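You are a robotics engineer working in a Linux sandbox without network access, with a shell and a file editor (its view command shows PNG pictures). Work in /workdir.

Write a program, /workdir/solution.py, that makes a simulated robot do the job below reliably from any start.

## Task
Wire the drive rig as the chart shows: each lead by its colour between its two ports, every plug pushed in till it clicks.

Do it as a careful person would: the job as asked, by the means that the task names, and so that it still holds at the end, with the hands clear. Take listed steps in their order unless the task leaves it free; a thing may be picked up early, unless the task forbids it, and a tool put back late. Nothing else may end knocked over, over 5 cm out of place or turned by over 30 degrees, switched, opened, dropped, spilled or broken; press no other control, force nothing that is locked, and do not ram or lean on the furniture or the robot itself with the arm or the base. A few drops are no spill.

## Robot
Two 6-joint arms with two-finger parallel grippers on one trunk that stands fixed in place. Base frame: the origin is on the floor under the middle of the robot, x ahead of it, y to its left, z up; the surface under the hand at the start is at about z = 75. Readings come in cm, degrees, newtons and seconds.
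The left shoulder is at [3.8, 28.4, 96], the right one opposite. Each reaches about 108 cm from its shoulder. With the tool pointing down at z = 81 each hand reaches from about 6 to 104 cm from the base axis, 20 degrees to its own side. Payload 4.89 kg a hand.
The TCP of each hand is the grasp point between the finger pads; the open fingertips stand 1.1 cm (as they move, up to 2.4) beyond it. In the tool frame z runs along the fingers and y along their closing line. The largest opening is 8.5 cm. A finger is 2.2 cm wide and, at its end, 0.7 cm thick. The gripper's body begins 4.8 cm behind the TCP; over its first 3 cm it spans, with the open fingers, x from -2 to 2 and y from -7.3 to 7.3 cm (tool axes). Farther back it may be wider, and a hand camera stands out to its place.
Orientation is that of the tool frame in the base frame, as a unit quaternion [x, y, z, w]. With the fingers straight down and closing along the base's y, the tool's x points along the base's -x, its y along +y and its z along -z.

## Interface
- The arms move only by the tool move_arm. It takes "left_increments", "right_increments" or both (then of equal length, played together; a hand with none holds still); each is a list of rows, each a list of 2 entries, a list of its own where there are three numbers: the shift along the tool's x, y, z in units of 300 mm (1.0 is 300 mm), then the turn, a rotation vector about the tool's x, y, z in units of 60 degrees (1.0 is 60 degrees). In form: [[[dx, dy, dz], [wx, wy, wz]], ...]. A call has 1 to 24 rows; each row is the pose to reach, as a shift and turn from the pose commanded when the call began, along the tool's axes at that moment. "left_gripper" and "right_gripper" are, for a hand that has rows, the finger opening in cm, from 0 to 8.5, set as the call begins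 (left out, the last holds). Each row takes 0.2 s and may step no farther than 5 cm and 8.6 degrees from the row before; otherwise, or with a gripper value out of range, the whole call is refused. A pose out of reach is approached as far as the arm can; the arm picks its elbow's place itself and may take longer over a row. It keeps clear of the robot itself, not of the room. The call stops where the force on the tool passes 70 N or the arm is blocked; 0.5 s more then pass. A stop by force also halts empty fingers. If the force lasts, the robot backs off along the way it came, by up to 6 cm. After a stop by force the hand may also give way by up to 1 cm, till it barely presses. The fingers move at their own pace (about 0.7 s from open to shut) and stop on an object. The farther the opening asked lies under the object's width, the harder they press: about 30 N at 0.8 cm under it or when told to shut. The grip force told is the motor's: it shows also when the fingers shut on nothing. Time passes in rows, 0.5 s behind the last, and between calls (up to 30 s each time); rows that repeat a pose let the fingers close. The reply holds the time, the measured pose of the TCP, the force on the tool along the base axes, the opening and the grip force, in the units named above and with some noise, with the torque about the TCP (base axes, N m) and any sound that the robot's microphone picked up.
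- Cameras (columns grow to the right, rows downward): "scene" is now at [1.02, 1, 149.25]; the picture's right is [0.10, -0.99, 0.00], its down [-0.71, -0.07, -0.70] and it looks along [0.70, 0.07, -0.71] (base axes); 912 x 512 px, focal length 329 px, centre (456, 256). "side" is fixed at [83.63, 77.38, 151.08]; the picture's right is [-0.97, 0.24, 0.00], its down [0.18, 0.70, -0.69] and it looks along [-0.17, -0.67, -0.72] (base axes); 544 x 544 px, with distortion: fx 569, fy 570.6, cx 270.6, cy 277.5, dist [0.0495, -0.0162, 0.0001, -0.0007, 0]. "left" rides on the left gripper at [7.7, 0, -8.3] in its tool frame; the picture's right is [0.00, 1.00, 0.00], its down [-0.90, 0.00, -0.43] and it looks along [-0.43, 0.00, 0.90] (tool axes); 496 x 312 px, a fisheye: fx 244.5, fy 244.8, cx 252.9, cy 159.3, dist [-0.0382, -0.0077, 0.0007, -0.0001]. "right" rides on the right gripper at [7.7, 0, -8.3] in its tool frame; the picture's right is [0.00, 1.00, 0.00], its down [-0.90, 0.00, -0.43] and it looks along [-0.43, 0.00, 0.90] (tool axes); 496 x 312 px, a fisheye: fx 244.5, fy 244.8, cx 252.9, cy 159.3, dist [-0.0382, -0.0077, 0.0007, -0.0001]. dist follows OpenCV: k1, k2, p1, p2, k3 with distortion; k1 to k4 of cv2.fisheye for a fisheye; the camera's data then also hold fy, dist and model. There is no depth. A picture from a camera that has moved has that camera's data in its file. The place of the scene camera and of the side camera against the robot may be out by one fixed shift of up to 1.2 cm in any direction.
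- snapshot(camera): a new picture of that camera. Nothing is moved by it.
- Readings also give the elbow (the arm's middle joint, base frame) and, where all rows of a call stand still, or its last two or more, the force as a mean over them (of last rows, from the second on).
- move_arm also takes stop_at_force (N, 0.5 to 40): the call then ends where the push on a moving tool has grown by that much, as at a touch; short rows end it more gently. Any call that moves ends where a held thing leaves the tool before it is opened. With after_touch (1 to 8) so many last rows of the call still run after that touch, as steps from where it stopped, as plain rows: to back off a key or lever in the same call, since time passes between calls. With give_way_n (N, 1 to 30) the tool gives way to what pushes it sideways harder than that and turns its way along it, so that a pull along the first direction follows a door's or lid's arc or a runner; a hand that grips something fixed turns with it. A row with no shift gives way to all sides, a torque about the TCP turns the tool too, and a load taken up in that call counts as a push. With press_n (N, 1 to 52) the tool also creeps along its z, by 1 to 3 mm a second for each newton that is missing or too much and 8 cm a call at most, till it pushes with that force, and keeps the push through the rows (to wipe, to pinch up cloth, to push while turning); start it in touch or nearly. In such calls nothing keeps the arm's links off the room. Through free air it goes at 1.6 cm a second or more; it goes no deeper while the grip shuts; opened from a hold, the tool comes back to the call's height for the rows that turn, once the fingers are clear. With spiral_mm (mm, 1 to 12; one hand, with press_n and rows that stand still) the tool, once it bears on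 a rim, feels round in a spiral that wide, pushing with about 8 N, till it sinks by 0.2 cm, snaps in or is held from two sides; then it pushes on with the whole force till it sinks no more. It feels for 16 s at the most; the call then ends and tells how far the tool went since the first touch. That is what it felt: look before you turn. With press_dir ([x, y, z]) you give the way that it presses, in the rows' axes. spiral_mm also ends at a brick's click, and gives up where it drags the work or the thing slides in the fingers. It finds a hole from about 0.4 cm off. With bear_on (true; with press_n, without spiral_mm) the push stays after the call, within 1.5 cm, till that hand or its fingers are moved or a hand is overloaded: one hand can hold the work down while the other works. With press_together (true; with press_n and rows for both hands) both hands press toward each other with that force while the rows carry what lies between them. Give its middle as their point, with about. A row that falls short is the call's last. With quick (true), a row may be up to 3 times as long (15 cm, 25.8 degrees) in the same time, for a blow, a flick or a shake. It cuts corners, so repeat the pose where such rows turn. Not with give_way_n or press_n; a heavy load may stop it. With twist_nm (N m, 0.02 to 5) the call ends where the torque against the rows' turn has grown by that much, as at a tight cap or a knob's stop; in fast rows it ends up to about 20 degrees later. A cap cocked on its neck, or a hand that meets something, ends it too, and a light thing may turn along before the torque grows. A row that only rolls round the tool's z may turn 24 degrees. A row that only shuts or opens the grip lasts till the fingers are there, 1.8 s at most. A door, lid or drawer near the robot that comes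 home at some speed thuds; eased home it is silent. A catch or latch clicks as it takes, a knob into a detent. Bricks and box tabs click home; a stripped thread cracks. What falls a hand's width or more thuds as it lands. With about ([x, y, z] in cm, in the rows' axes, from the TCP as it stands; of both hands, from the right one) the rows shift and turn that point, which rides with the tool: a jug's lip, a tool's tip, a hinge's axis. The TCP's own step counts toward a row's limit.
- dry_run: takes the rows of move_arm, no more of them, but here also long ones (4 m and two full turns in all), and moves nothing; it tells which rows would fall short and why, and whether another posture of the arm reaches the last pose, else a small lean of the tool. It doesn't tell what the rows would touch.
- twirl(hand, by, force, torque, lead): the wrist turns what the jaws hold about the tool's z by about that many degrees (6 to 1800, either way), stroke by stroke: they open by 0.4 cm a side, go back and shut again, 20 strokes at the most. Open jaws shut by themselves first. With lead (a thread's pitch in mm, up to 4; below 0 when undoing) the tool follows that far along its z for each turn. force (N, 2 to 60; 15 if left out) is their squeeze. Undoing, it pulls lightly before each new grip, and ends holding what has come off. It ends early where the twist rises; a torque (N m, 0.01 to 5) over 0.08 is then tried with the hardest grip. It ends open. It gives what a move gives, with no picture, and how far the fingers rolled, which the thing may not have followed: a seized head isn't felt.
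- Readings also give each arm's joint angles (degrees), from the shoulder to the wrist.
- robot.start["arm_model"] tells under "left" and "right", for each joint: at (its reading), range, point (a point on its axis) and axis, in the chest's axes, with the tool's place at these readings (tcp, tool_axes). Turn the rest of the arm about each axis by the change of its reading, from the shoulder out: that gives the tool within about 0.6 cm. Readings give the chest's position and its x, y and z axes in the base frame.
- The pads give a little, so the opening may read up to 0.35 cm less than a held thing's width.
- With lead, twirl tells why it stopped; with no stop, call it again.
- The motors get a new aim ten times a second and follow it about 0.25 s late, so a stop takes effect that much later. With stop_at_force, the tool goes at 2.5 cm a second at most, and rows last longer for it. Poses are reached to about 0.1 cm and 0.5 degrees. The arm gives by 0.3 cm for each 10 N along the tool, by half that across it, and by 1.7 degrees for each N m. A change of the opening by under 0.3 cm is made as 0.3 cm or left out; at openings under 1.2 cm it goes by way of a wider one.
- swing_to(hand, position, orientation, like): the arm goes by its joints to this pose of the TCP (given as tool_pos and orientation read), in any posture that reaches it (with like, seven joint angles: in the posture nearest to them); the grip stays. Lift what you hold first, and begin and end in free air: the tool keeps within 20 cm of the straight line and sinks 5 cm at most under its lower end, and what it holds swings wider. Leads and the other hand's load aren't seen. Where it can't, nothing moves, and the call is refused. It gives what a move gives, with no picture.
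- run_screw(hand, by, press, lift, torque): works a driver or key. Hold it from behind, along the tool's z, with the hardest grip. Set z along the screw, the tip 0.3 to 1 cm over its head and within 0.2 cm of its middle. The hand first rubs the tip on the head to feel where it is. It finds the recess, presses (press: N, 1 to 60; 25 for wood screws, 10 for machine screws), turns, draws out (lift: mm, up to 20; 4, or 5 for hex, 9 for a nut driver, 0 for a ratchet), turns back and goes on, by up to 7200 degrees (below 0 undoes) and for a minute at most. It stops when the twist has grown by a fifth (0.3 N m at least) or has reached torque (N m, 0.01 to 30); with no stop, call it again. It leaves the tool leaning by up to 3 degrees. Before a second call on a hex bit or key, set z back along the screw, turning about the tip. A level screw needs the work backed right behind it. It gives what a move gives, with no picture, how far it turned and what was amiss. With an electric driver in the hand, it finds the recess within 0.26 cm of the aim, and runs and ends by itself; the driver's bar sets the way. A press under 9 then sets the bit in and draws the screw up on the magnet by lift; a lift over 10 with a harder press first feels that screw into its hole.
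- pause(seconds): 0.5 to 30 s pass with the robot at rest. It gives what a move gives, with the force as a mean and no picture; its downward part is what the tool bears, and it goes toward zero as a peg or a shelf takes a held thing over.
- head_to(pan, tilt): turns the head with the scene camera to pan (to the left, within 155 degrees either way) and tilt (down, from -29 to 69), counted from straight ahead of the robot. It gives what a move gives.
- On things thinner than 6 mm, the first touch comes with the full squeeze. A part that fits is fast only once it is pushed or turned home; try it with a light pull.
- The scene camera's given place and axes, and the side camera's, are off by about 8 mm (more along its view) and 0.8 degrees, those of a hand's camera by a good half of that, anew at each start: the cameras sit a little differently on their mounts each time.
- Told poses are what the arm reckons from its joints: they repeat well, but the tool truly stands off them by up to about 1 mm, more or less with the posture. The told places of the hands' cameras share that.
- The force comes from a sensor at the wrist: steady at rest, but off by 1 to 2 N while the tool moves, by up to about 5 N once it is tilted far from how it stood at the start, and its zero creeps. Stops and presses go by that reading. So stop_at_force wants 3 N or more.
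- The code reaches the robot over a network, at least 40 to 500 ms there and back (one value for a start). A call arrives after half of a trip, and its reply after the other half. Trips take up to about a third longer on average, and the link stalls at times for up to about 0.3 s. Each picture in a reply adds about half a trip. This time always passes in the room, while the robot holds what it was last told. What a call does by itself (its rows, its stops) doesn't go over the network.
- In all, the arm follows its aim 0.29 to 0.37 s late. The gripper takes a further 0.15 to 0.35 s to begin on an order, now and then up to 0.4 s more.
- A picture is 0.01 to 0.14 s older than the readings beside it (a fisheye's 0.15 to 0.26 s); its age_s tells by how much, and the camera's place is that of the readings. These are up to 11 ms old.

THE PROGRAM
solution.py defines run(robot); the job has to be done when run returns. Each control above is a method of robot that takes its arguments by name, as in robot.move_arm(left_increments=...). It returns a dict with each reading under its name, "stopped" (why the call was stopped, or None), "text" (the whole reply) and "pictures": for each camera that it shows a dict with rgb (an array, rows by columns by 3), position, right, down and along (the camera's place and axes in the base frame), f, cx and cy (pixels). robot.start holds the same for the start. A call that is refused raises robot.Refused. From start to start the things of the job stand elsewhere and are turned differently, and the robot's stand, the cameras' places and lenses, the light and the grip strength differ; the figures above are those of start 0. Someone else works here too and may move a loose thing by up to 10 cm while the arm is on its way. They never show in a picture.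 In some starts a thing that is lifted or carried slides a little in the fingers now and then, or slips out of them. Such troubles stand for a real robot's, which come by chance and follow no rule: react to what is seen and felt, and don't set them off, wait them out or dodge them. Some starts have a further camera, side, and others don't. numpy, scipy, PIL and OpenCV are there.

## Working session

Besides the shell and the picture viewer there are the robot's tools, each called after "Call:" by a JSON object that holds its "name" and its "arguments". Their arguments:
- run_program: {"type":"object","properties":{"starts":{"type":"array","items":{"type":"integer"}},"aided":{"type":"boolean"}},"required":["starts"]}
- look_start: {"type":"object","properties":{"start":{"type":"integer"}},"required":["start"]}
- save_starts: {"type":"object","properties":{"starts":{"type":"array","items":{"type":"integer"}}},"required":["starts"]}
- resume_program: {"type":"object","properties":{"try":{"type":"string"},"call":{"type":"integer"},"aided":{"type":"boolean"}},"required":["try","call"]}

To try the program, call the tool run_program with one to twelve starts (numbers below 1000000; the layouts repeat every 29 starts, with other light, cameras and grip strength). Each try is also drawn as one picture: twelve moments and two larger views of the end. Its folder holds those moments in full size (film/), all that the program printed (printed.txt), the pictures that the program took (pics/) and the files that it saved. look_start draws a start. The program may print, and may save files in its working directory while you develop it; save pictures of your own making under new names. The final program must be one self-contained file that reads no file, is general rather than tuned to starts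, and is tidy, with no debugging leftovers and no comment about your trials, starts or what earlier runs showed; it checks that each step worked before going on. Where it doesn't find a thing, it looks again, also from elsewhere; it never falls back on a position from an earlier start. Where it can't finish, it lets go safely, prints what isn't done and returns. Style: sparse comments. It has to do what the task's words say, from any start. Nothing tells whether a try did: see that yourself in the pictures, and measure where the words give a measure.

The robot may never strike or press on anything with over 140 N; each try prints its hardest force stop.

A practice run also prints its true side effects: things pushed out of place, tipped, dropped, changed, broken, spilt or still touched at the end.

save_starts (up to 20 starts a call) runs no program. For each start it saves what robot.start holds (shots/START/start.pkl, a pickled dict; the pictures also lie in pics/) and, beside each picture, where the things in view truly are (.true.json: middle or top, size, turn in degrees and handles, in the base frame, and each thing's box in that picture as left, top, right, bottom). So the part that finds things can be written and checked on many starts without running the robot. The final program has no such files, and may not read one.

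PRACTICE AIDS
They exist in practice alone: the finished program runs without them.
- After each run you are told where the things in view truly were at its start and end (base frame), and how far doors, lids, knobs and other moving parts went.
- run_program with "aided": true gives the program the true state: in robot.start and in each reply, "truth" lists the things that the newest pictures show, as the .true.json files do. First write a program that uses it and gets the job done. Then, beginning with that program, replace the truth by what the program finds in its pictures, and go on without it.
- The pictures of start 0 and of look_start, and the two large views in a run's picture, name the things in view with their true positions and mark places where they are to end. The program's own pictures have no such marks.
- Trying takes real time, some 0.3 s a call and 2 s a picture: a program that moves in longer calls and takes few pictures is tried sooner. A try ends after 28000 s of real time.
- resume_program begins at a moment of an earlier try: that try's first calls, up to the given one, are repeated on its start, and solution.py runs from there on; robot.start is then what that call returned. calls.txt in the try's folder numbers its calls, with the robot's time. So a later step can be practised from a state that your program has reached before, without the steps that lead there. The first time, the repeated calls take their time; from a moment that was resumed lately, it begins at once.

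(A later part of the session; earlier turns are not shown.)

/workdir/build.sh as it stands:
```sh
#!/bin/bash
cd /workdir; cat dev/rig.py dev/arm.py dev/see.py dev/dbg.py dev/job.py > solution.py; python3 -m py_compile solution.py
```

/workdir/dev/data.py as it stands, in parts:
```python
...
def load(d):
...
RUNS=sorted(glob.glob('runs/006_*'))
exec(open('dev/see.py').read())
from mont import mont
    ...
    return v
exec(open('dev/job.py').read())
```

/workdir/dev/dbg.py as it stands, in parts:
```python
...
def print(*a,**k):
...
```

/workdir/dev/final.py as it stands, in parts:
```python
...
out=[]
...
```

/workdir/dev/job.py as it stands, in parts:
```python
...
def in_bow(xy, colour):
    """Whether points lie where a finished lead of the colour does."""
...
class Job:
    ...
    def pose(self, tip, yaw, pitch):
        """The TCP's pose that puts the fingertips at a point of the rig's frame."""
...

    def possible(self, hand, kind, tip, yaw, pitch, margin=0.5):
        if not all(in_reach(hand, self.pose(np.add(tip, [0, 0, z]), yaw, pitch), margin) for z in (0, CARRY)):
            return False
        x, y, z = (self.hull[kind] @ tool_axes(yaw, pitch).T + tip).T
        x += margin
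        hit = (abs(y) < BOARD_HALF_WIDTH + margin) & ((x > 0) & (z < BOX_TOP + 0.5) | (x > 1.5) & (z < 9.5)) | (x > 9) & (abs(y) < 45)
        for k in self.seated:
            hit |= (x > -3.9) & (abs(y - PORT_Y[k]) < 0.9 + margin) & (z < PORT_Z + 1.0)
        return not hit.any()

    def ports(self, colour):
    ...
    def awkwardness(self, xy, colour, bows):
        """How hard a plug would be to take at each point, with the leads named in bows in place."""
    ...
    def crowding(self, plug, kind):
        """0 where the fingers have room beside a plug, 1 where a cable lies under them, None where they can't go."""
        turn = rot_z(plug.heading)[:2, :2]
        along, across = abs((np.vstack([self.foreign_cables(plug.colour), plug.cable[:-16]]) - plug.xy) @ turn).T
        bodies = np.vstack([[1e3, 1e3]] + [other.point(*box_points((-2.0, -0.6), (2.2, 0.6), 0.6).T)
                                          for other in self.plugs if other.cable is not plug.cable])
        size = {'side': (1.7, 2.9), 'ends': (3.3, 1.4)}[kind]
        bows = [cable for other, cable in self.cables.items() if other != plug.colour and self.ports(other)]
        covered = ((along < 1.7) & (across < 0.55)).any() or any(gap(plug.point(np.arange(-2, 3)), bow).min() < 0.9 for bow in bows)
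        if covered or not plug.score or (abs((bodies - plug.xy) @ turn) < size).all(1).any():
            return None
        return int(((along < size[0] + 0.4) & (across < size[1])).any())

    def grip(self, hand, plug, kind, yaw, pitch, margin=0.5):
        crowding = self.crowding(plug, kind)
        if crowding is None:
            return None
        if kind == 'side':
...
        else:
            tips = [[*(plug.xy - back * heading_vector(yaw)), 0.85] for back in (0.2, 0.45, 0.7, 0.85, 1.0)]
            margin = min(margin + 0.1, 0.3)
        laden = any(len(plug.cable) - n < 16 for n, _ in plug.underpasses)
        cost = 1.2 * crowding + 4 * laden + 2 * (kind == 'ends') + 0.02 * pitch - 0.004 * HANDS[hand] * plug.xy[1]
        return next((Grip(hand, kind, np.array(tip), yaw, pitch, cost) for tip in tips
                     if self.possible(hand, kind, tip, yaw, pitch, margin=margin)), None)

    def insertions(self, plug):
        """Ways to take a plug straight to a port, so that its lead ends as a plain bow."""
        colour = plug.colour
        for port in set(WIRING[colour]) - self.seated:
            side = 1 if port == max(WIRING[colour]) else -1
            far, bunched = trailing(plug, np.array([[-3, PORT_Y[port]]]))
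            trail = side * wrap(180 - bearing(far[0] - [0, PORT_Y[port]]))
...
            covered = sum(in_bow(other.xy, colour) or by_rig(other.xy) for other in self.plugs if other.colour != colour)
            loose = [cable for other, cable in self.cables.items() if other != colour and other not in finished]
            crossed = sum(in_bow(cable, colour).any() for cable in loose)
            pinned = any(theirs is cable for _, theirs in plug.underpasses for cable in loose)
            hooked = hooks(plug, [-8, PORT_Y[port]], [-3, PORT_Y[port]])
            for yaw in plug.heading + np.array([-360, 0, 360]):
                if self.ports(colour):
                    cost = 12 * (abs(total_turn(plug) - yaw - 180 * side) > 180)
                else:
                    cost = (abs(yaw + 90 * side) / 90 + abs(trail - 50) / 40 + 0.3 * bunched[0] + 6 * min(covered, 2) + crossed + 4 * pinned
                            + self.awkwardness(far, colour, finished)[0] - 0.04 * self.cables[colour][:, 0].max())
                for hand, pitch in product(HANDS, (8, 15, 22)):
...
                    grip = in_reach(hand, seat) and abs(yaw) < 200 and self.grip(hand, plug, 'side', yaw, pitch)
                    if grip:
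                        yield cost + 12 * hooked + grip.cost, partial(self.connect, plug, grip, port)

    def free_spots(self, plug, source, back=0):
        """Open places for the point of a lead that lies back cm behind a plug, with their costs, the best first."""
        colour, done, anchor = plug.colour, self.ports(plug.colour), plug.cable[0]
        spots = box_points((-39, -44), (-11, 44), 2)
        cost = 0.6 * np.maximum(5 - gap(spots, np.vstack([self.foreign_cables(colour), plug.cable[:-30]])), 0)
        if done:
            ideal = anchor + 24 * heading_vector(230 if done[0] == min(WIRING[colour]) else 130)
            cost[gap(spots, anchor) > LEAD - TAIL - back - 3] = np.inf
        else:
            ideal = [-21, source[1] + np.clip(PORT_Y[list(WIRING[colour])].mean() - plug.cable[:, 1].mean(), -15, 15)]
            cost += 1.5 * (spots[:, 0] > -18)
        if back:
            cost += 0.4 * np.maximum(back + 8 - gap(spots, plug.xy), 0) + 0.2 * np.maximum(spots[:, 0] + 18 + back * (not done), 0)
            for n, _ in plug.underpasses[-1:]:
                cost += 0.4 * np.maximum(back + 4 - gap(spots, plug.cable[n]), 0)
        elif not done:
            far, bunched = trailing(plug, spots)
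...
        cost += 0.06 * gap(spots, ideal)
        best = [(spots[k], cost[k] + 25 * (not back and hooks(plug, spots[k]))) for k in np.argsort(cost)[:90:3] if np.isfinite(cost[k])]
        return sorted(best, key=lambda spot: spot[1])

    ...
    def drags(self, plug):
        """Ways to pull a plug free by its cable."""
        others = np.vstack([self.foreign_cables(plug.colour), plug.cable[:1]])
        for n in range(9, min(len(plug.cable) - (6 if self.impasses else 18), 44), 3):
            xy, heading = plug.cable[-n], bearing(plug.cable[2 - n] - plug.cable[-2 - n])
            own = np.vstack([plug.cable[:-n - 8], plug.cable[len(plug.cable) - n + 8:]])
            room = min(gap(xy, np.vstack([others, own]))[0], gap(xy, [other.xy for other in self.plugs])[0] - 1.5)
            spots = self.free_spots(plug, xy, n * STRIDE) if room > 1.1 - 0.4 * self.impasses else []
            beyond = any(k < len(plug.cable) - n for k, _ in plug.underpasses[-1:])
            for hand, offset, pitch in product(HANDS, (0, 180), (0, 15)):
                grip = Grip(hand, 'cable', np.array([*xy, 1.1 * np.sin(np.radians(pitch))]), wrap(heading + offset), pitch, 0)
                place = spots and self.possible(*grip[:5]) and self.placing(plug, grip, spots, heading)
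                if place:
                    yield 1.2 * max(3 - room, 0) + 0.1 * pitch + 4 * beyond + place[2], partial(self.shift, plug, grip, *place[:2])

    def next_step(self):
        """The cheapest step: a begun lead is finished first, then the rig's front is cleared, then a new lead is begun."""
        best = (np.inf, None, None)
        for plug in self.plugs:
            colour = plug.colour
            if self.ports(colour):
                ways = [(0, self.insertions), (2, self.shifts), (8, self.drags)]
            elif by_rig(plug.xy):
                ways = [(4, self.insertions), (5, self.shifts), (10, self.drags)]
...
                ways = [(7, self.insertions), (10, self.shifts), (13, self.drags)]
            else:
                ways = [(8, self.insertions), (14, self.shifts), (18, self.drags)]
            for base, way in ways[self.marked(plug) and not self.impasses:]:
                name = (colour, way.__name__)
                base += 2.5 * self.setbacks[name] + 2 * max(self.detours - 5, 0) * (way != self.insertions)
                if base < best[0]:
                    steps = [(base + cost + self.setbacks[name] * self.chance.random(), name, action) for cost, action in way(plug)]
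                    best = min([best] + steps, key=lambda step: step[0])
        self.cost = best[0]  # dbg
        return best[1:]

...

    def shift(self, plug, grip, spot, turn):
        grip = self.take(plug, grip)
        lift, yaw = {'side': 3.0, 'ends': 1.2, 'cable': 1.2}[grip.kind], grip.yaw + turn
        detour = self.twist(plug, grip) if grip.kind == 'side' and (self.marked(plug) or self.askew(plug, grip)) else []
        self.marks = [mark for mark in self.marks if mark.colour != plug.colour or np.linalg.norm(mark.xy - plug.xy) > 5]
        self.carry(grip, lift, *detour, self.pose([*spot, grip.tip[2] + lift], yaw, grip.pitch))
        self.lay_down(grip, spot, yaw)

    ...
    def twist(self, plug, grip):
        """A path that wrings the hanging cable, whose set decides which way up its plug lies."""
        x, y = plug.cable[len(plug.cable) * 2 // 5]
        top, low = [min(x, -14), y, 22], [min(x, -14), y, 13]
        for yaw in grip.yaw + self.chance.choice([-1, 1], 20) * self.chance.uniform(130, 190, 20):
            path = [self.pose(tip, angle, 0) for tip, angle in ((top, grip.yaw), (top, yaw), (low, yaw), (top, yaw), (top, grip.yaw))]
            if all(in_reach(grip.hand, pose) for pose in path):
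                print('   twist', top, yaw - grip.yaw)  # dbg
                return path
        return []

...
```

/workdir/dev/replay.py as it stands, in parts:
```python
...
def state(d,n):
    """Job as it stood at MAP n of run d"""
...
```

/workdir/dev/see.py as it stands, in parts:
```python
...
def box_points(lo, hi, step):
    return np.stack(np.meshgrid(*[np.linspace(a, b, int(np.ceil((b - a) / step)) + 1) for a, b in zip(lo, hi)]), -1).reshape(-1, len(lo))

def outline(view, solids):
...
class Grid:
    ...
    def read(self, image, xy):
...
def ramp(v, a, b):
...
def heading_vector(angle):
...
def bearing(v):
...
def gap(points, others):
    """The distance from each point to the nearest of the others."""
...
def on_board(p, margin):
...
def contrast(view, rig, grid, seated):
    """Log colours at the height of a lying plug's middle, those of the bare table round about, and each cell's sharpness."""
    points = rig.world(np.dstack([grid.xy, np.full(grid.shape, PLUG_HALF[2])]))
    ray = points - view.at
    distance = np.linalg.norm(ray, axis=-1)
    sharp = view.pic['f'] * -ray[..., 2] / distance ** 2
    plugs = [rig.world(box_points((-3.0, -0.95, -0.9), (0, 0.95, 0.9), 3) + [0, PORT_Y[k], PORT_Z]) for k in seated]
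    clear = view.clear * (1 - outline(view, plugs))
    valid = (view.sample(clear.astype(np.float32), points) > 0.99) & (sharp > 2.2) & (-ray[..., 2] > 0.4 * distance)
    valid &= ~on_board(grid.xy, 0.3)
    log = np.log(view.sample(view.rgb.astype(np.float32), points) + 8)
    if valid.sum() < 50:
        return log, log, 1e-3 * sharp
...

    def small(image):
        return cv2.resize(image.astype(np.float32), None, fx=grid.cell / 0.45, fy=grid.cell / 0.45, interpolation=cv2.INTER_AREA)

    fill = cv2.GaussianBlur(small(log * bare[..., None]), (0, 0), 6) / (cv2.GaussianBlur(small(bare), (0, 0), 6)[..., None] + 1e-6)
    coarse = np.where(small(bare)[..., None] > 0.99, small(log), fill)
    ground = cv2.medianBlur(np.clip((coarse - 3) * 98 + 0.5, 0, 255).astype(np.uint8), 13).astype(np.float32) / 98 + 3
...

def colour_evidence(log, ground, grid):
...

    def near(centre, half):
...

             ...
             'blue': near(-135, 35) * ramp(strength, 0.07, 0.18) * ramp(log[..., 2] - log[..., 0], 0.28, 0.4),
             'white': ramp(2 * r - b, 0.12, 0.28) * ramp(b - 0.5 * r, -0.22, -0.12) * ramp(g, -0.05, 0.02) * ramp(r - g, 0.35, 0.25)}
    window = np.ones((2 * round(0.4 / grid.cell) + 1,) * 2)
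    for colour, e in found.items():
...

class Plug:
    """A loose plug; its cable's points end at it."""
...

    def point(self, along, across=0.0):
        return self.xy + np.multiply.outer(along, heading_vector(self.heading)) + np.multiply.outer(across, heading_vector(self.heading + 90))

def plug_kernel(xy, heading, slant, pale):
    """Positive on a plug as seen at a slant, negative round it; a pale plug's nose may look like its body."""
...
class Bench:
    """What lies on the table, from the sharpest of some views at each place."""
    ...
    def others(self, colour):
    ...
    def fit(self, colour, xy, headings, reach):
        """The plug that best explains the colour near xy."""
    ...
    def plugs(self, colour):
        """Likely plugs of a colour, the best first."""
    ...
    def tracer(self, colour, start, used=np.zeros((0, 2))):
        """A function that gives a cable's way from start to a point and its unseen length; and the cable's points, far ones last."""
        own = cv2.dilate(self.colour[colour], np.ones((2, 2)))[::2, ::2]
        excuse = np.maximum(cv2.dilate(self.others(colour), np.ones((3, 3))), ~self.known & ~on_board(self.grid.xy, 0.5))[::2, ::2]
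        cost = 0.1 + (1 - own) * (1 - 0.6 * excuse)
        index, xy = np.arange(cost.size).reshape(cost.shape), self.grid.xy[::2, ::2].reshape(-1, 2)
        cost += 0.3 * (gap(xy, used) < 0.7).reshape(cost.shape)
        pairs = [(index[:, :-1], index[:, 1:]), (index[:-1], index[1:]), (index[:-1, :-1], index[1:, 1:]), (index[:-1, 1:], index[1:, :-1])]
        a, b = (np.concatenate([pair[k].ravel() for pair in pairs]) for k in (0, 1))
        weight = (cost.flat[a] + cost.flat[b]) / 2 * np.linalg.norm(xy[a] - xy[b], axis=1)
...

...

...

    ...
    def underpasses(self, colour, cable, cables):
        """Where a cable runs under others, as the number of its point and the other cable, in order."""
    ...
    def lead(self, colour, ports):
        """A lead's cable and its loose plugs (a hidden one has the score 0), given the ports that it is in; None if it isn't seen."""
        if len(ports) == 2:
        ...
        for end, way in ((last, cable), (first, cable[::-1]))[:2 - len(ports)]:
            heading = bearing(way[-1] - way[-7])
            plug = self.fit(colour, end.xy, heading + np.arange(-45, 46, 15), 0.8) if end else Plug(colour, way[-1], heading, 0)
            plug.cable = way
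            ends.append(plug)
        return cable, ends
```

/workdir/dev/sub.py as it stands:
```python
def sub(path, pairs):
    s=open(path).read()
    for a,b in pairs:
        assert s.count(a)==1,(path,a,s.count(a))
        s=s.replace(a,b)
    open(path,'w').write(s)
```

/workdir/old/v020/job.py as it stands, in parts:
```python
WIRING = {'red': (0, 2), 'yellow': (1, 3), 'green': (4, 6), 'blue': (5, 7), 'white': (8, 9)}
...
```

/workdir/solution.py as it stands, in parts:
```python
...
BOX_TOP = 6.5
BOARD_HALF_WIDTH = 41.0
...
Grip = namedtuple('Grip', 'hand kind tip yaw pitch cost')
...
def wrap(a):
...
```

```bash
cd /workdir && python3 - <<'EOF'
exec(open('dev/sub.py').read())
sub('dev/see.py',[
("    return np.stack(np.meshgrid(*[np.linspace(a, b, int(np.ceil((b - a) / step)) + 1) for a, b in zip(lo, hi)]), -1).reshape(-1, len(lo))\n",
 "    marks = [np.linspace(a, b, int(np.ceil((b - a) / step)) + 1) for a, b in zip(lo, hi)]\n    return np.stack(np.meshgrid(*marks), -1).reshape(-1, len(lo))\n"),
("        return cv2.resize(image.astype(np.float32), None, fx=grid.cell / 0.45, fy=grid.cell / 0.45, interpolation=cv2.INTER_AREA)\n",
 "        scale = grid.cell / 0.45\n        return cv2.resize(image.astype(np.float32), None, fx=scale, fy=scale, interpolation=cv2.INTER_AREA)\n"),
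("    fill = cv2.GaussianBlur(small(log * bare[..., None]), (0, 0), 6) / (cv2.GaussianBlur(small(bare), (0, 0), 6)[..., None] + 1e-6)\n",
 "    share = cv2.GaussianBlur(small(bare), (0, 0), 6)[..., None] + 1e-6\n    fill = cv2.GaussianBlur(small(log * bare[..., None]), (0, 0), 6) / share\n"),
(" * ramp(g, -0.05, 0.02) * ramp(r - g, 0.35, 0.25)}"," * ramp(g, -0.05, 0.02)\n             * ramp(r - g, 0.35, 0.25)}"),
("""    def point(self, along, across=0.0):
        return self.xy + np.multiply.outer(along, heading_vector(self.heading)) + np.multiply.outer(across, heading_vector(self.heading + 90))
""","""    def point(self, along, across=0.0):
        ahead, aside = heading_vector(self.heading), heading_vector(self.heading + 90)
        return self.xy + np.multiply.outer(along, ahead) + np.multiply.outer(across, aside)
"""),
('''"""A function that gives a cable's way from start to a point and its unseen length; and the cable's points, far ones last."""''',
 '''"""A function giving a cable's way from start to a point and its unseen length; and its points, far ones last."""'''),
("        excuse = np.maximum(cv2.dilate(self.others(colour), np.ones((3, 3))), ~self.known & ~on_board(self.grid.xy, 0.5))[::2, ::2]\n",
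 "        hidden = ~self.known & ~on_board(self.grid.xy, 0.5)\n        excuse = np.maximum(cv2.dilate(self.others(colour), np.ones((3, 3))), hidden)[::2, ::2]\n"),
("(index[:-1], index[1:]), (index[:-1, :-1]","(index[:-1], index[1:]),\n                 (index[:-1, :-1]"),
('''"""A lead's cable and its loose plugs (a hidden one has the score 0), given the ports that it is in; None if it isn't seen."""''',
 '''"""The cable and loose plugs of a lead that is in these ports, or None; a hidden plug has the score 0."""'''),
("""            heading = bearing(way[-1] - way[-7])
            plug = self.fit(colour, end.xy, heading + np.arange(-45, 46, 15), 0.8) if end else Plug(colour, way[-1], heading, 0)
""","""            heading = bearing(way[-1] - way[-7])
            if end:
                plug = self.fit(colour, end.xy, heading + np.arange(-45, 46, 15), 0.8)
            else:
                plug = Plug(colour, way[-1], heading, 0)
"""),
])
sub('dev/job.py',[
("        hit = (abs(y) < BOARD_HALF_WIDTH + margin) & ((x > 0) & (z < BOX_TOP + 0.5) | (x > 1.5) & (z < 9.5)) | (x > 9) & (abs(y) < 45)\n",
 "        hit = (abs(y) < BOARD_HALF_WIDTH + margin) & ((x > 0) & (z < BOX_TOP + 0.5) | (x > 1.5) & (z < 9.5))\n        hit |= (x > 9) & (abs(y) < 45)\n"),
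("    def possible(self, hand, kind, tip, yaw, pitch, margin=0.5):\n",
 '    def possible(self, hand, kind, tip, yaw, pitch, margin=0.5):\n        """Whether a hand reaches a place, clear of the rig, the chart and the seated plugs."""\n'),
("        covered = ((along < 1.7) & (across < 0.55)).any() or any(gap(plug.point(np.arange(-2, 3)), bow).min() < 0.9 for bow in bows)\n",
 "        covered = ((along < 1.7) & (across < 0.55)).any()\n        covered |= any(gap(plug.point(np.arange(-2, 3)), bow).min() < 0.9 for bow in bows)\n"),
("""                    cost = (abs(yaw + 90 * side) / 90 + abs(trail - 50) / 40 + 0.3 * bunched[0] + 6 * min(covered, 2) + crossed + 4 * pinned
                            + self.awkwardness(far, colour, finished)[0] - 0.04 * self.cables[colour][:, 0].max())
""","""                    cost = (abs(yaw + 90 * side) / 90 + abs(trail - 50) / 40 + 0.3 * bunched[0]
                            + 6 * min(covered, 2) + crossed + 4 * pinned
                            + self.awkwardness(far, colour, finished)[0] - 0.04 * self.cables[colour][:, 0].max())
"""),
("            cost += 0.4 * np.maximum(back + 8 - gap(spots, plug.xy), 0) + 0.2 * np.maximum(spots[:, 0] + 18 + back * (not done), 0)\n",
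 "            cost += 0.4 * np.maximum(back + 8 - gap(spots, plug.xy), 0)\n            cost += 0.2 * np.maximum(spots[:, 0] + 18 + back * (not done), 0)\n"),
("for k in np.argsort(cost)[:90:3] if np.isfinite(cost[k])]","\n                for k in np.argsort(cost)[:90:3] if np.isfinite(cost[k])]"),
("""                grip = Grip(hand, 'cable', np.array([*xy, 1.1 * np.sin(np.radians(pitch))]), wrap(heading + offset), pitch, 0)
""","""                tip = np.array([*xy, 1.1 * np.sin(np.radians(pitch))])
                grip = Grip(hand, 'cable', tip, wrap(heading + offset), pitch, 0)
"""),
("""                    yield 1.2 * max(3 - room, 0) + 0.1 * pitch + 4 * beyond + place[2], partial(self.shift, plug, grip, *place[:2])
""","""                    cost = 1.2 * max(3 - room, 0) + 0.1 * pitch + 4 * beyond + place[2]
                    yield cost, partial(self.shift, plug, grip, *place[:2])
"""),
("name, action) for cost, action in way(plug)]","name, action)\n                             for cost, action in way(plug)]"),
("""            path = [self.pose(tip, angle, 0) for tip, angle in ((top, grip.yaw), (top, yaw), (low, yaw), (top, yaw), (top, grip.yaw))]
""","""            stops = ((top, grip.yaw), (top, yaw), (low, yaw), (top, yaw), (top, grip.yaw))
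            path = [self.pose(tip, angle, 0) for tip, angle in stops]
"""),
("    def grip(self, hand, plug, kind, yaw, pitch, margin=0.5):\n",
 '    def grip(self, hand, plug, kind, yaw, pitch, margin=0.5):\n        """A grip on a plug\'s sides or ends, or None where there is no room for it."""\n'),
("    def shift(self, plug, grip, spot, turn):\n",
 '    def shift(self, plug, grip, spot, turn):\n        """Moves a plug or its cable to an open spot."""\n'),
])
EOF
python3 dev/final.py && python3 -m py_compile solution.py && sed -n 640,1130p solution.py
```

```text
            plug.cable = way
            ends.append(plug)
        return cable, ends


class Setback(Exception):
    """A step didn't work, and the bench needs a new look."""


class Snag(Setback):
    """A carried lead caught on something."""


def total_turn(plug):
    """How far the cable turns between leaving its port and the loose plug's heading."""
    chords = np.diff(plug.cable[4:-3:4], axis=0)
    return wrap(np.diff([180, *bearing(chords), plug.heading])).sum()


def by_rig(xy):
    return on_board(xy, 7) | on_board(xy * [1, 0.95], 4)


def in_bow(xy, colour):
    """Whether points lie where a finished lead of the colour does."""
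    left, right = PORT_Y[list(WIRING[colour])]
    return (xy[..., 0] > -17) & (xy[..., 1] < left + 4) & (xy[..., 1] > right - 4)


def hooks(plug, *path):
    """Whether a path takes a plug over a cable that its own runs under."""
    line = np.vstack([np.linspace(a, b, 60) for a, b in zip((plug.xy, *path), path)])
    return any(gap(line, theirs).min() < 0.8 for _, theirs in plug.underpasses)


def trailing(plug, goals):
    """Where a loose lead's far plug ends up as this one goes to each goal, and how much the cable is bunched on the way."""
    far = np.tile(plug.cable[0], (len(goals), 1))
    least = start = min(np.linalg.norm(plug.cable[0] - plug.xy) - 3, 22)
    for here in np.linspace(plug.xy, goals, 16):
        span = np.linalg.norm(far - here, axis=1) + 1e-6
        far, least = here + (far - here) * np.minimum((LEAD - 1.5) / span, 1)[:, None], np.minimum(least, span)
    return far, start - least


class Job:
    def __init__(self, robot):
        self.arms = Arms(robot)
        self.rig = None
        self.seated = set()
        self.setbacks = Counter()
        self.cables, self.plugs, self.marks = {}, [], []
        self.offset = dict.fromkeys(HANDS, 0.0)
        self.impasses = self.detours = 0
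        self.chance = np.random.default_rng(0)
        self.grid = Grid((-51, -56), (10, 58), 0.15)
        self.hull = {kind: np.vstack([box_points(lo, hi, 0.9) for lo, hi in gripper_boxes(width)]) - [0, 0, TIP]
                     for kind, width in OPENING.items()}

    def pose(self, tip, yaw, pitch):
        """The TCP's pose that puts the fingertips at a point of the rig's frame."""
        yaw += self.rig.yaw
        return np.array([*(self.rig.world(tip) - TIP * tool_axes(yaw, pitch)[:, 2]), yaw, pitch, 0])

    def hover(self, grip, height):
        return self.pose(grip.tip + [0, 0, height], grip.yaw, grip.pitch)

    def tip(self, hand):
        return self.rig.local(self.arms.pose(hand)[:3] + TIP * self.arms.axes(hand)[:, 2])

    def possible(self, hand, kind, tip, yaw, pitch, margin=0.5):
        """Whether a hand reaches a place, clear of the rig, the chart and the seated plugs."""
        if not all(in_reach(hand, self.pose(np.add(tip, [0, 0, z]), yaw, pitch), margin) for z in (0, CARRY)):
            return False
        x, y, z = (self.hull[kind] @ tool_axes(yaw, pitch).T + tip).T
        x += margin
        hit = (abs(y) < BOARD_HALF_WIDTH + margin) & ((x > 0) & (z < BOX_TOP + 0.5) | (x > 1.5) & (z < 9.5))
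        hit |= (x > 9) & (abs(y) < 45)
        for k in self.seated:
            hit |= (x > -3.9) & (abs(y - PORT_Y[k]) < 0.9 + margin) & (z < PORT_Z + 1.0)
        return not hit.any()

    def ports(self, colour):
        return [k for k in WIRING[colour] if k in self.seated]

    def survey(self):
        """Finds the cables and the loose plugs, looking from further places while any is missing."""
        views = []
        for n, station in enumerate(TABLE_VIEWS + self.chance.uniform(-1, 1, 3) * [3, 5, 25] * min(self.impasses, 1)):
            self.arms.move({hand: [self.pose([x, y, 22], yaw, 0)] for hand, (x, y, yaw) in zip(HANDS, station)},
                           dict.fromkeys(HANDS, OPENING['side']), hold=2)
            views += [self.arms.view(hand) for hand in HANDS]
            if n == 0:
                continue
            bench = Bench(views, self.rig, self.grid, self.seated)
            leads = {colour: bench.lead(colour, self.ports(colour)) for colour in WIRING}
            if all(lead and all(plug.score for plug in lead[1]) for lead in leads.values()):
                break
        self.cables = {colour: lead[0] for colour, lead in leads.items() if lead}
        self.plugs = [plug for lead in leads.values() if lead for plug in lead[1]]
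        for plug in self.plugs:
            plug.underpasses = bench.underpasses(plug.colour, plug.cable, self.cables)

    def foreign_cables(self, colour):
        return np.vstack([np.zeros((0, 2))] + [cable for other, cable in self.cables.items() if other != colour])

    def awkwardness(self, xy, colour, bows):
        """How hard a plug would be to take at each point, with the leads named in bows in place."""
        under = np.any([in_bow(xy, other) for other in bows if other != colour] + [xy[:, 0] > 99], 0)
        return 6 * by_rig(xy) + 2 * under + 0.5 * np.maximum(3.5 - gap(xy, self.foreign_cables(colour)), 0)

    def crowding(self, plug, kind):
        """0 where the fingers have room beside a plug, 1 where a cable lies under them, None where they can't go."""
        turn = rot_z(plug.heading)[:2, :2]
        along, across = abs((np.vstack([self.foreign_cables(plug.colour), plug.cable[:-16]]) - plug.xy) @ turn).T
        bodies = np.vstack([[1e3, 1e3]] + [other.point(*box_points((-2.0, -0.6), (2.2, 0.6), 0.6).T)
                                          for other in self.plugs if other.cable is not plug.cable])
        size = {'side': (1.7, 2.9), 'ends': (3.3, 1.4)}[kind]
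        bows = [cable for other, cable in self.cables.items() if other != plug.colour and self.ports(other)]
        covered = ((along < 1.7) & (across < 0.55)).any()
        covered |= any(gap(plug.point(np.arange(-2, 3)), bow).min() < 0.9 for bow in bows)
        if covered or not plug.score or (abs((bodies - plug.xy) @ turn) < size).all(1).any():
            return None
        return int(((along < size[0] + 0.4) & (across < size[1])).any())

    def grip(self, hand, plug, kind, yaw, pitch, margin=0.5):
        """A grip on a plug's sides or ends, or None where there is no room for it."""
        crowding = self.crowding(plug, kind)
        if crowding is None:
            return None
        if kind == 'side':
            tips = [[*plug.point(-GRIP_BACK), 1.1 * np.sin(np.radians(pitch)) + (0.45 if crowding else 0.12)]]
        else:
            tips = [[*(plug.xy - back * heading_vector(yaw)), 0.85] for back in (0.2, 0.45, 0.7, 0.85, 1.0)]
            margin = min(margin + 0.1, 0.3)
        laden = any(len(plug.cable) - n < 16 for n, _ in plug.underpasses)
        cost = 1.2 * crowding + 4 * laden + 2 * (kind == 'ends') + 0.02 * pitch - 0.004 * HANDS[hand] * plug.xy[1]
        return next((Grip(hand, kind, np.array(tip), yaw, pitch, cost) for tip in tips
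                     if self.possible(hand, kind, tip, yaw, pitch, margin=margin)), None)

    def insertions(self, plug):
        """Ways to take a plug straight to a port, so that its lead ends as a plain bow."""
        colour = plug.colour
        for port in set(WIRING[colour]) - self.seated:
            side = 1 if port == max(WIRING[colour]) else -1
            far, bunched = trailing(plug, np.array([[-3, PORT_Y[port]]]))
            trail = side * wrap(180 - bearing(far[0] - [0, PORT_Y[port]]))
            finished = [other for other in WIRING if self.ports(other)]
            covered = sum(in_bow(other.xy, colour) or by_rig(other.xy) for other in self.plugs if other.colour != colour)
            loose = [cable for other, cable in self.cables.items() if other != colour and other not in finished]
            crossed = sum(in_bow(cable, colour).any() for cable in loose)
            pinned = any(theirs is cable for _, theirs in plug.underpasses for cable in loose)
            hooked = hooks(plug, [-8, PORT_Y[port]], [-3, PORT_Y[port]])
            for yaw in plug.heading + np.array([-360, 0, 360]):
                if self.ports(colour):
                    cost = 12 * (abs(total_turn(plug) - yaw - 180 * side) > 180)
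                else:
                    cost = (abs(yaw + 90 * side) / 90 + abs(trail - 50) / 40 + 0.3 * bunched[0]
                            + 6 * min(covered, 2) + crossed + 4 * pinned
                            + self.awkwardness(far, colour, finished)[0] - 0.04 * self.cables[colour][:, 0].max())
                for hand, pitch in product(HANDS, (8, 15, 22)):
                    seat = self.pose([-PLUG_HALF[0], PORT_Y[port], PORT_Z], 0, pitch)
                    grip = in_reach(hand, seat) and abs(yaw) < 200 and self.grip(hand, plug, 'side', yaw, pitch)
                    if grip:
                        yield cost + 12 * hooked + grip.cost, partial(self.connect, plug, grip, port)

    def free_spots(self, plug, source, back=0):
        """Open places for the point of a lead that lies back cm behind a plug, with their costs, the best first."""
        colour, done, anchor = plug.colour, self.ports(plug.colour), plug.cable[0]
        spots = box_points((-39, -44), (-11, 44), 2)
        cost = 0.6 * np.maximum(5 - gap(spots, np.vstack([self.foreign_cables(colour), plug.cable[:-30]])), 0)
        if done:
            ideal = anchor + 24 * heading_vector(230 if done[0] == min(WIRING[colour]) else 130)
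            cost[gap(spots, anchor) > LEAD - TAIL - back - 3] = np.inf
        else:
            ideal = [-21, source[1] + np.clip(PORT_Y[list(WIRING[colour])].mean() - plug.cable[:, 1].mean(), -15, 15)]
            cost += 1.5 * (spots[:, 0] > -18)
        if back:
            cost += 0.4 * np.maximum(back + 8 - gap(spots, plug.xy), 0)
            cost += 0.2 * np.maximum(spots[:, 0] + 18 + back * (not done), 0)
            for n, _ in plug.underpasses[-1:]:
                cost += 0.4 * np.maximum(back + 4 - gap(spots, plug.cable[n]), 0)
        elif not done:
            far, bunched = trailing(plug, spots)
            cost += 0.3 * bunched + 0.3 * self.awkwardness(far, colour, WIRING)
        cost += 0.06 * gap(spots, ideal)
        best = [(spots[k], cost[k] + 25 * (not back and hooks(plug, spots[k])))
                for k in np.argsort(cost)[:90:3] if np.isfinite(cost[k])]
        return sorted(best, key=lambda spot: spot[1])

    def placing(self, plug, grip, spots, heading):
        """The first of the spots that a grip can go to, the turn on the way there, and the cost."""
        done = self.ports(plug.colour)
        for spot, cost in spots:
            if grip.kind == 'cable':
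                wanted = 0.5 * wrap(bearing(spot - plug.cable[0]) - heading)
            elif done:
                wanted = (80 if done[0] == min(WIRING[plug.colour]) else -80) - total_turn(plug)
            else:
                wanted = wrap(bearing(spot - plug.cable[0]) - heading)
            for turn in wanted * np.array([1, 0.75, 0.5, 0.25]):
                if self.possible(grip.hand, grip.kind, [*spot, grip.tip[2]], grip.yaw + turn, grip.pitch):
                    idle = np.linalg.norm(spot - grip.tip[:2]) < 5 and abs(turn) < 40 and not self.marked(plug)
                    return spot, turn, abs(wanted - turn) / 40 + abs(grip.yaw) / 400 + 0.4 * cost + 10 * idle

    def shifts(self, plug):
        """Ways to lay a plug in the open, where it can be taken well."""
        spots = self.free_spots(plug, plug.xy)
        ways = [('side', 0, 8), ('side', 180, 8), ('side', 0, 22), ('side', 180, 22), ('ends', 90, 25), ('ends', -90, 25)]
        for hand, (kind, offset, pitch) in product(HANDS, ways):
            grip = self.grip(hand, plug, kind, wrap(plug.heading + offset), pitch)
            place = grip and self.placing(plug, grip, spots, plug.heading)
            if place:
                yield grip.cost + place[2], partial(self.shift, plug, grip, *place[:2])

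    def drags(self, plug):
        """Ways to pull a plug free by its cable."""
        others = np.vstack([self.foreign_cables(plug.colour), plug.cable[:1]])
        for n in range(9, min(len(plug.cable) - (6 if self.impasses else 18), 44), 3):
            xy, heading = plug.cable[-n], bearing(plug.cable[2 - n] - plug.cable[-2 - n])
            own = np.vstack([plug.cable[:-n - 8], plug.cable[len(plug.cable) - n + 8:]])
            room = min(gap(xy, np.vstack([others, own]))[0], gap(xy, [other.xy for other in self.plugs])[0] - 1.5)
            spots = self.free_spots(plug, xy, n * STRIDE) if room > 1.1 - 0.4 * self.impasses else []
            beyond = any(k < len(plug.cable) - n for k, _ in plug.underpasses[-1:])
            for hand, offset, pitch in product(HANDS, (0, 180), (0, 15)):
                tip = np.array([*xy, 1.1 * np.sin(np.radians(pitch))])
                grip = Grip(hand, 'cable', tip, wrap(heading + offset), pitch, 0)
                place = spots and self.possible(*grip[:5]) and self.placing(plug, grip, spots, heading)
                if place:
                    cost = 1.2 * max(3 - room, 0) + 0.1 * pitch + 4 * beyond + place[2]
                    yield cost, partial(self.shift, plug, grip, *place[:2])

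    def next_step(self):
        """The cheapest step: a begun lead is finished first, then the rig's front is cleared, then a new lead is begun."""
        best = (np.inf, None, None)
        for plug in self.plugs:
            colour = plug.colour
            if self.ports(colour):
                ways = [(0, self.insertions), (2, self.shifts), (8, self.drags)]
            elif by_rig(plug.xy):
                ways = [(4, self.insertions), (5, self.shifts), (10, self.drags)]
            elif any(in_bow(plug.xy, other) for other in WIRING if other != colour):
                ways = [(7, self.insertions), (10, self.shifts), (13, self.drags)]
            else:
                ways = [(8, self.insertions), (14, self.shifts), (18, self.drags)]
            for base, way in ways[self.marked(plug) and not self.impasses:]:
                name = (colour, way.__name__)
                base += 2.5 * self.setbacks[name] + 2 * max(self.detours - 5, 0) * (way != self.insertions)
                if base < best[0]:
                    steps = [(base + cost + self.setbacks[name] * self.chance.random(), name, action)
                             for cost, action in way(plug)]
                    best = min([best] + steps, key=lambda step: step[0])
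        return best[1:]

    def look_closely(self, plug, grip):
        """Goes over what is to be taken and returns the grip that suits it as it lies now."""
        turned = grip._replace(yaw=grip.yaw - 80 * np.sign(grip.yaw or 1))
        for path in ([self.hover(grip, CARRY)], [self.hover(grip, 10), self.hover(turned, 10)]):
            self.arms.go(grip.hand, *path, hold=2)
            bench = Bench([self.arms.view(grip.hand)], self.rig, Grid(grip.tip[:2] - 7, grip.tip[:2] + 7, 0.08), self.seated)
            if grip.kind == 'cable':
                offsets = np.arange(-1.5, 1.51, 0.05)
                line = grip.tip[:2] + np.outer(offsets, heading_vector(grip.yaw + 90))
                seen = bench.grid.read(bench.grid.blur(bench.colour[plug.colour], 0.15), line - 0.5 * bench.slant(line))
                if seen.max() > 0.4:
                    return grip._replace(tip=np.r_[line[(seen - 0.1 * abs(offsets)).argmax()], grip.tip[2]])
                break
            seen = bench.fit(plug.colour, plug.xy, plug.heading + np.arange(-30, 31, 15), 1.5)
            if seen.score > 0.45:
                seen.cable = plug.cable
                if len(path) > 1:
                    self.arms.go(grip.hand, path[0])
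                fitted = self.grip(grip.hand, seen, grip.kind, grip.yaw + wrap(seen.heading - plug.heading), grip.pitch, 0.1)
                if not fitted:
                    raise Setback('there is no room to take it')
                return fitted
        raise Setback('it is no longer there')

    def send(self, hand, pose, opening):
        """Sends one hand to a pose and the other out of its way."""
        self.arms.move({each: [pose if each == hand else park_pose(each)] for each in HANDS}, {hand: opening}, hold=1)

    def take(self, plug, grip):
        """Takes a plug or its cable from the table."""
        self.send(grip.hand, self.hover(grip, 13), OPENING[grip.kind])
        grip = self.pinch(self.look_closely(plug, grip))
        if grip.kind == 'side' and self.arms.width(grip.hand) > 1.65 and self.crowding(plug, 'side'):
            raise Setback('the fingers caught a cable as well')
        return grip

    def pinch(self, grip):
        """Comes down gently and shuts the fingers; returns the grip as it came out."""
        arms, hand = self.arms, grip.hand
        arms.go(hand, self.hover(grip, CARRY), self.hover(grip, 3))
        if np.linalg.norm(self.tip(hand) - grip.tip - [0, 0, 3]) > 0.6:
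            raise Setback('the hand did not get there')
        heights = np.geomspace(3.8, 1 - 0.1 * (grip.kind == 'cable'), 12) - 1
        arms.go(hand, *[self.hover(grip, height) for height in heights], stop_at_force=3.5)
        if self.tip(hand)[2] > grip.tip[2] + 0.6:
            raise Setback('the fingers landed on something')
        least, most = {'side': (1.25, 2.15), 'ends': (2.3, 3.4), 'cable': (0.1, 0.5)}[grip.kind]
        arms.set_opening(hand, 0)
        if grip.kind == 'side' and 1.65 < arms.width(hand) < 2.4:
            arms.set_opening(hand, OPENING['side'])
            arms.go(hand, self.hover(grip, 0.4))
            arms.set_opening(hand, 0)
        if not least < arms.width(hand) < most:
            raise Setback('the grip missed')
        return grip._replace(tip=self.tip(hand))

    def carry(self, grip, lift, *path):
        """Lifts what the hand holds, draws it away from the rig and takes it along a path."""
        width = self.arms.width(grip.hand)
        away = self.pose([min(grip.tip[0], -8), grip.tip[1], grip.tip[2] + lift], grip.yaw, grip.pitch)
        stopped = self.arms.go(grip.hand, self.hover(grip, lift), away, *path, step=2.0, hold=2, stop_at_force=6)
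        if self.arms.width(grip.hand) < 0.6 * width - 0.05:
            raise Setback('it slipped out of the fingers')
        if stopped:
            x, y, z = 0.75 * self.tip(grip.hand) + 0.25 * grip.tip
            yaw = self.arms.pose(grip.hand)[3] - self.rig.yaw
            self.arms.go(grip.hand, self.pose([min(x, -8), y, z], yaw, grip.pitch), step=1)
            self.lay_down(grip, [min(x, -8), y], yaw)
            raise Snag('it caught on the way')

    def lay_down(self, grip, spot, yaw):
        self.arms.go(grip.hand, self.pose([*spot, grip.tip[2] + 1.2], yaw, grip.pitch), step=1.5)
        self.arms.go(grip.hand, self.pose([*spot, grip.tip[2] + 0.05], yaw, grip.pitch), step=0.2, stop_at_force=4)

    def let_go(self, hand):
        """Sets down what the hand still carries, opens the fingers a little and lifts the hand clear."""
        arms = self.arms
        if arms.squeezing(hand):
            (x, _, height), pose = self.tip(hand), arms.pose(hand)
            if arms.width(hand) > 0.15 and x < -6 and height > 2:
                arms.go(hand, pose - [0, 0, height - 0.9, 0, 0, 0], step=0.5, stop_at_force=4)
            arms.set_opening(hand, min(arms.width(hand) + 1.2, 8.5))
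        pose = arms.pose(hand)
        if pose[2] < TABLE + 15:
            arms.go(hand, [*pose[:2], TABLE + 16, *pose[3:]])

    def shift(self, plug, grip, spot, turn):
        """Moves a plug or its cable to an open spot."""
        grip = self.take(plug, grip)
        lift, yaw = {'side': 3.0, 'ends': 1.2, 'cable': 1.2}[grip.kind], grip.yaw + turn
        detour = self.twist(plug, grip) if grip.kind == 'side' and (self.marked(plug) or self.askew(plug, grip)) else []
        self.marks = [mark for mark in self.marks if mark.colour != plug.colour or np.linalg.norm(mark.xy - plug.xy) > 5]
        self.carry(grip, lift, *detour, self.pose([*spot, grip.tip[2] + lift], yaw, grip.pitch))
        self.lay_down(grip, spot, yaw)

    def askew(self, plug, grip, least=1.43):
        """Whether the held plug lay on a corner, or a flat one on its edge: it is a little narrower that way."""
        width = self.arms.width(grip.hand)
        return width > 1.65 or (WIRING[plug.colour][0] in FLAT_PORTS and width < least)

    def marked(self, plug):
        return any(mark.colour == plug.colour and np.linalg.norm(mark.xy - plug.xy) < 5 for mark in self.marks)

    def twist(self, plug, grip):
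        """A path that wrings the hanging cable, whose set decides which way up its plug lies."""
        x, y = plug.cable[len(plug.cable) * 2 // 5]
        top, low = [min(x, -14), y, 22], [min(x, -14), y, 13]
        for yaw in grip.yaw + self.chance.choice([-1, 1], 20) * self.chance.uniform(130, 190, 20):
            stops = ((top, grip.yaw), (top, yaw), (low, yaw), (top, yaw), (top, grip.yaw))
            path = [self.pose(tip, angle, 0) for tip, angle in stops]
            if all(in_reach(grip.hand, pose) for pose in path):
                return path
        return []

    def connect(self, plug, grip, port):
        """Takes a plug to its port and pushes it in; one that won't go in is laid down again."""
        grip = self.take(plug, grip)
        if self.askew(plug, grip):
            self.marks.append(plug)
            raise Setback('its plug lies askew')
        seat = np.array([-PLUG_HALF[0] - GRIP_BACK, PORT_Y[port], PORT_Z + grip.tip[2] - PLUG_HALF[2]])
        before = seat - [1.65 if port in FLAT_PORTS else 1.3, 0, 0]
        self.carry(grip, CARRY, self.pose([-8, PORT_Y[port], grip.tip[2] + CARRY], 0, grip.pitch),
                   self.pose(before - [0.8, 0, 0], 0, grip.pitch))
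        arms, hand, again = self.arms, grip.hand, min(self.setbacks[port], 2)
        self.offset[hand] = finger_offset(arms.view(hand), arms.pose(hand)[:3], arms.axes(hand))
        before[1] -= self.offset[hand]
        for dy, dz, pitch in np.array(PROBES) * (1 + 0.3 * again):
            arms.go(hand, self.pose(before + [0, dy, dz - 0.03 * pitch], 0, grip.pitch + pitch))
            if self.push(hand, seat, 28 + 6 * again):
                self.seated.add(port)
                return
            arms.nudge(hand, (before[0] - self.tip(hand)[0] - 0.5) * self.rig.axes[:, 0], hold=1)
            if arms.width(hand) < 1.2:
                self.let_go(hand)
                self.check(port)
                raise Setback('it slipped out of the fingers')
        self.setbacks[port] += 1
        done = self.ports(plug.colour)
        spot = [-19, np.mean([PORT_Y[port]] + [PORT_Y[k] for k in done])]
        yaw = np.sign(PORT_Y[port] - PORT_Y[list(WIRING[plug.colour])].mean()) * 60
        if self.askew(plug, grip, 1.46):
            self.marks.append(Plug(plug.colour, spot, yaw, 1))
        arms.go(hand, self.pose([-8, PORT_Y[port], seat[2] + 1.5], 0, grip.pitch),
                self.pose([*spot, seat[2]], yaw, grip.pitch), step=2)
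        self.lay_down(grip, spot, yaw)
        raise Setback('it did not go home')

    def push(self, hand, seat, most):
        """Pushes the held plug on by steps till it clicks, and then firmly home; gives up at the force most."""
        arms, way = self.arms, self.rig.axes[:, 0]
        rest, sounds, force, clicked = arms.force(hand), len(arms.heard), 0, False
        for _ in range(18):
            arms.nudge(hand, (0.4 if force < 3 else 0.25) * way, hold=1)
            force, beyond = (rest - arms.force(hand)) @ way, self.tip(hand)[0] - seat[0]
            clicked = any(word in str(arms.heard[sounds:]) for word in ('snap', 'click'))
            if clicked or force > most or beyond > 0.7 or arms.now['stopped'] or arms.width(hand) < 1.2:
                break
        if clicked:
            arms.nudge(hand, np.clip(22 - force, 1, 15) * 0.033 * way, hold=1)
        arms.nudge(hand, -0.025 * max((rest - arms.force(hand)) @ way, 0) * way)
        return clicked

    def check(self, port):
        """Feels for a plug in a port and presses it home, in case a pull on its cable has loosened it."""
        hands = sorted(HANDS, key=lambda hand: -HANDS[hand] * self.rig.port(port)[1])
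        grips = [Grip(hand, 'side', np.array([-2.3, PORT_Y[port] - self.offset[hand], PORT_Z - 0.43]), 0, pitch, 0)
                 for hand, pitch in product(hands, (8, 15, 22))]
        grip = next((grip for grip in grips if in_reach(grip.hand, self.hover(grip, CARRY))), grips[2])
        self.send(grip.hand, self.hover(grip, 10), OPENING['side'])
        try:
            self.pinch(grip)
            if self.push(grip.hand, [-PLUG_HALF[0] - GRIP_BACK, *grip.tip[1:]], 20 if port in self.seated else 34):
                self.seated.add(port)
        except Setback:
            if self.arms.width(grip.hand) < 1.25:
                self.seated.discard(port)
        self.let_go(grip.hand)

    def attempt(self, name, action):
        """Does a step, and makes whatever failed dearer for the next plan."""
        colour, way = name
        try:
            action()
            self.impasses = 0
            self.detours = 0 if way == 'insertions' else self.detours + 1
            if self.detours:
                self.setbacks[colour, 'insertions'] /= 2
                self.setbacks[name] += 0.3
        except (Setback, self.arms.robot.Refused) as reason:
            print(f'{colour} lead: {reason}')
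            self.setbacks[name] += 0.7
            if isinstance(reason, Snag) and way != 'drags':
                self.setbacks.update({(colour, 'insertions'): 3, (colour, 'shifts'): 3})
        self.let_go(action.args[1].hand)

    def work(self):
        """Looks, plans and does one step at a time; with no step left, it feels for plugs in the open leads' ports."""
        self.rig = locate_rig(self.arms)
        if self.rig is None:
            print('The rig was not found.')
            return
        for _ in range(MOST_STEPS):
            if len(self.seated) == len(PORT_Y):
                for port in range(len(PORT_Y)):
                    self.check(port)
                if len(self.seated) == len(PORT_Y):
                    return
            self.survey()
            name, action = self.next_step()
            if action:
                self.attempt(name, action)
            elif self.impasses < 4:
                self.impasses += 1
                if self.impasses == 1:
                    for port in [k for colour in WIRING for k in WIRING[colour] if len(self.ports(colour)) < 2]:
                        self.check(port)
            else:
                return


def run(robot):
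    job = Job(robot)
    try:
        job.work()
    except robot.Refused as reason:
        print(f'The robot refused a call: {reason}')
    for hand in HANDS:
        job.let_go(hand)
    job.arms.move({hand: [park_pose(hand)] for hand in HANDS})
    undone = [f'the {colour} lead into {PORTS[k]}' for colour, ports in WIRING.items() for k in ports if k not in job.seated]
    print(f'Not done: {", ".join(undone)}.' if undone else 'All five leads are plugged in.')
```

```bash
cd /workdir && python3 - <<'EOF'
exec(open('dev/sub.py').read())
sub('dev/job.py',[("under = np.any([in_bow(xy, other) for other in bows if other != colour] + [xy[:, 0] > 99], 0)","under = sum(in_bow(xy, other) for other in bows if other != colour) > 0")])
EOF
python3 dev/final.py
cat > dev/t25.py <<'EOF'
exec(open('dev/replay.py').read().split("if __name__")[0])
import traceback
from multiprocessing import Pool
def one(a):
    d,n,seed=a; rng=np.random.default_rng(seed)
    try:
        j,b,v=state(d,n)
        for it in range(3):
            j.seated=set(np.flatnonzero(rng.random(10)<rng.random()).tolist())
            vs=[v[k] for k in rng.permutation(len(v))[:rng.integers(1,5)]]
            b=Bench(vs,j.rig,j.grid,j.seated)
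            leads={c:b.lead(c,j.ports(c)) for c in WIRING}
            j.cables={c:l[0] for c,l in leads.items() if l}; j.plugs=[p for l in leads.values() if l for p in l[1]]
            for p in j.plugs: p.underpasses=b.underpasses(p.colour,p.cable,j.cables)
            j.impasses=int(rng.integers(0,5)); j.marks=[p for p in j.plugs if rng.random()<0.2]
            j.next_step()
            for p in j.plugs:
                for w in (j.insertions,j.shifts,j.drags):
                    for c,act in w(p):
                        assert np.isfinite(c)
                        if act.args[1].kind=='side' and rng.random()<0.1: j.twist(p,act.args[1])
    except Exception:
        return a,traceback.format_exc()
if __name__=='__main__':
    R=pickle.load(open('dev/states.pkl','rb')); rng=np.random.default_rng(1)
    jobs=[(R[k][0],R[k][1],k) for k in rng.permutation(len(R))[:70]]
    with Pool(2) as p:
        for r in p.map(one,jobs):
            if r: print(*r)
    print('done')
EOF
time python3 dev/t25.py 2>&1 | grep -v twist | tail -40; grep -c "" /dev/null; for f in runs/0{08,09,10,19}_*; do python3 - "$f" <<'EOF'
import sys,glob
d=sys.argv[1]; on=False
for l in open((glob.glob(d+'/dbg.txt')+[d+'/printed.txt'])[0]):
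    if l.startswith('CHECK'): on=True
    if l.startswith(('STEP','MAP')): on=False
    if on and 'snap' in l: print(d,l[:100])
EOF
done
```

```text
 145.88116010936173
done
0
real	3m49.680s
user	7m30.192s
sys	0m3.585s
```

```bash
cd /workdir && cp solution.py old/final_020.py && ./build.sh
```

```text
(no output)
```

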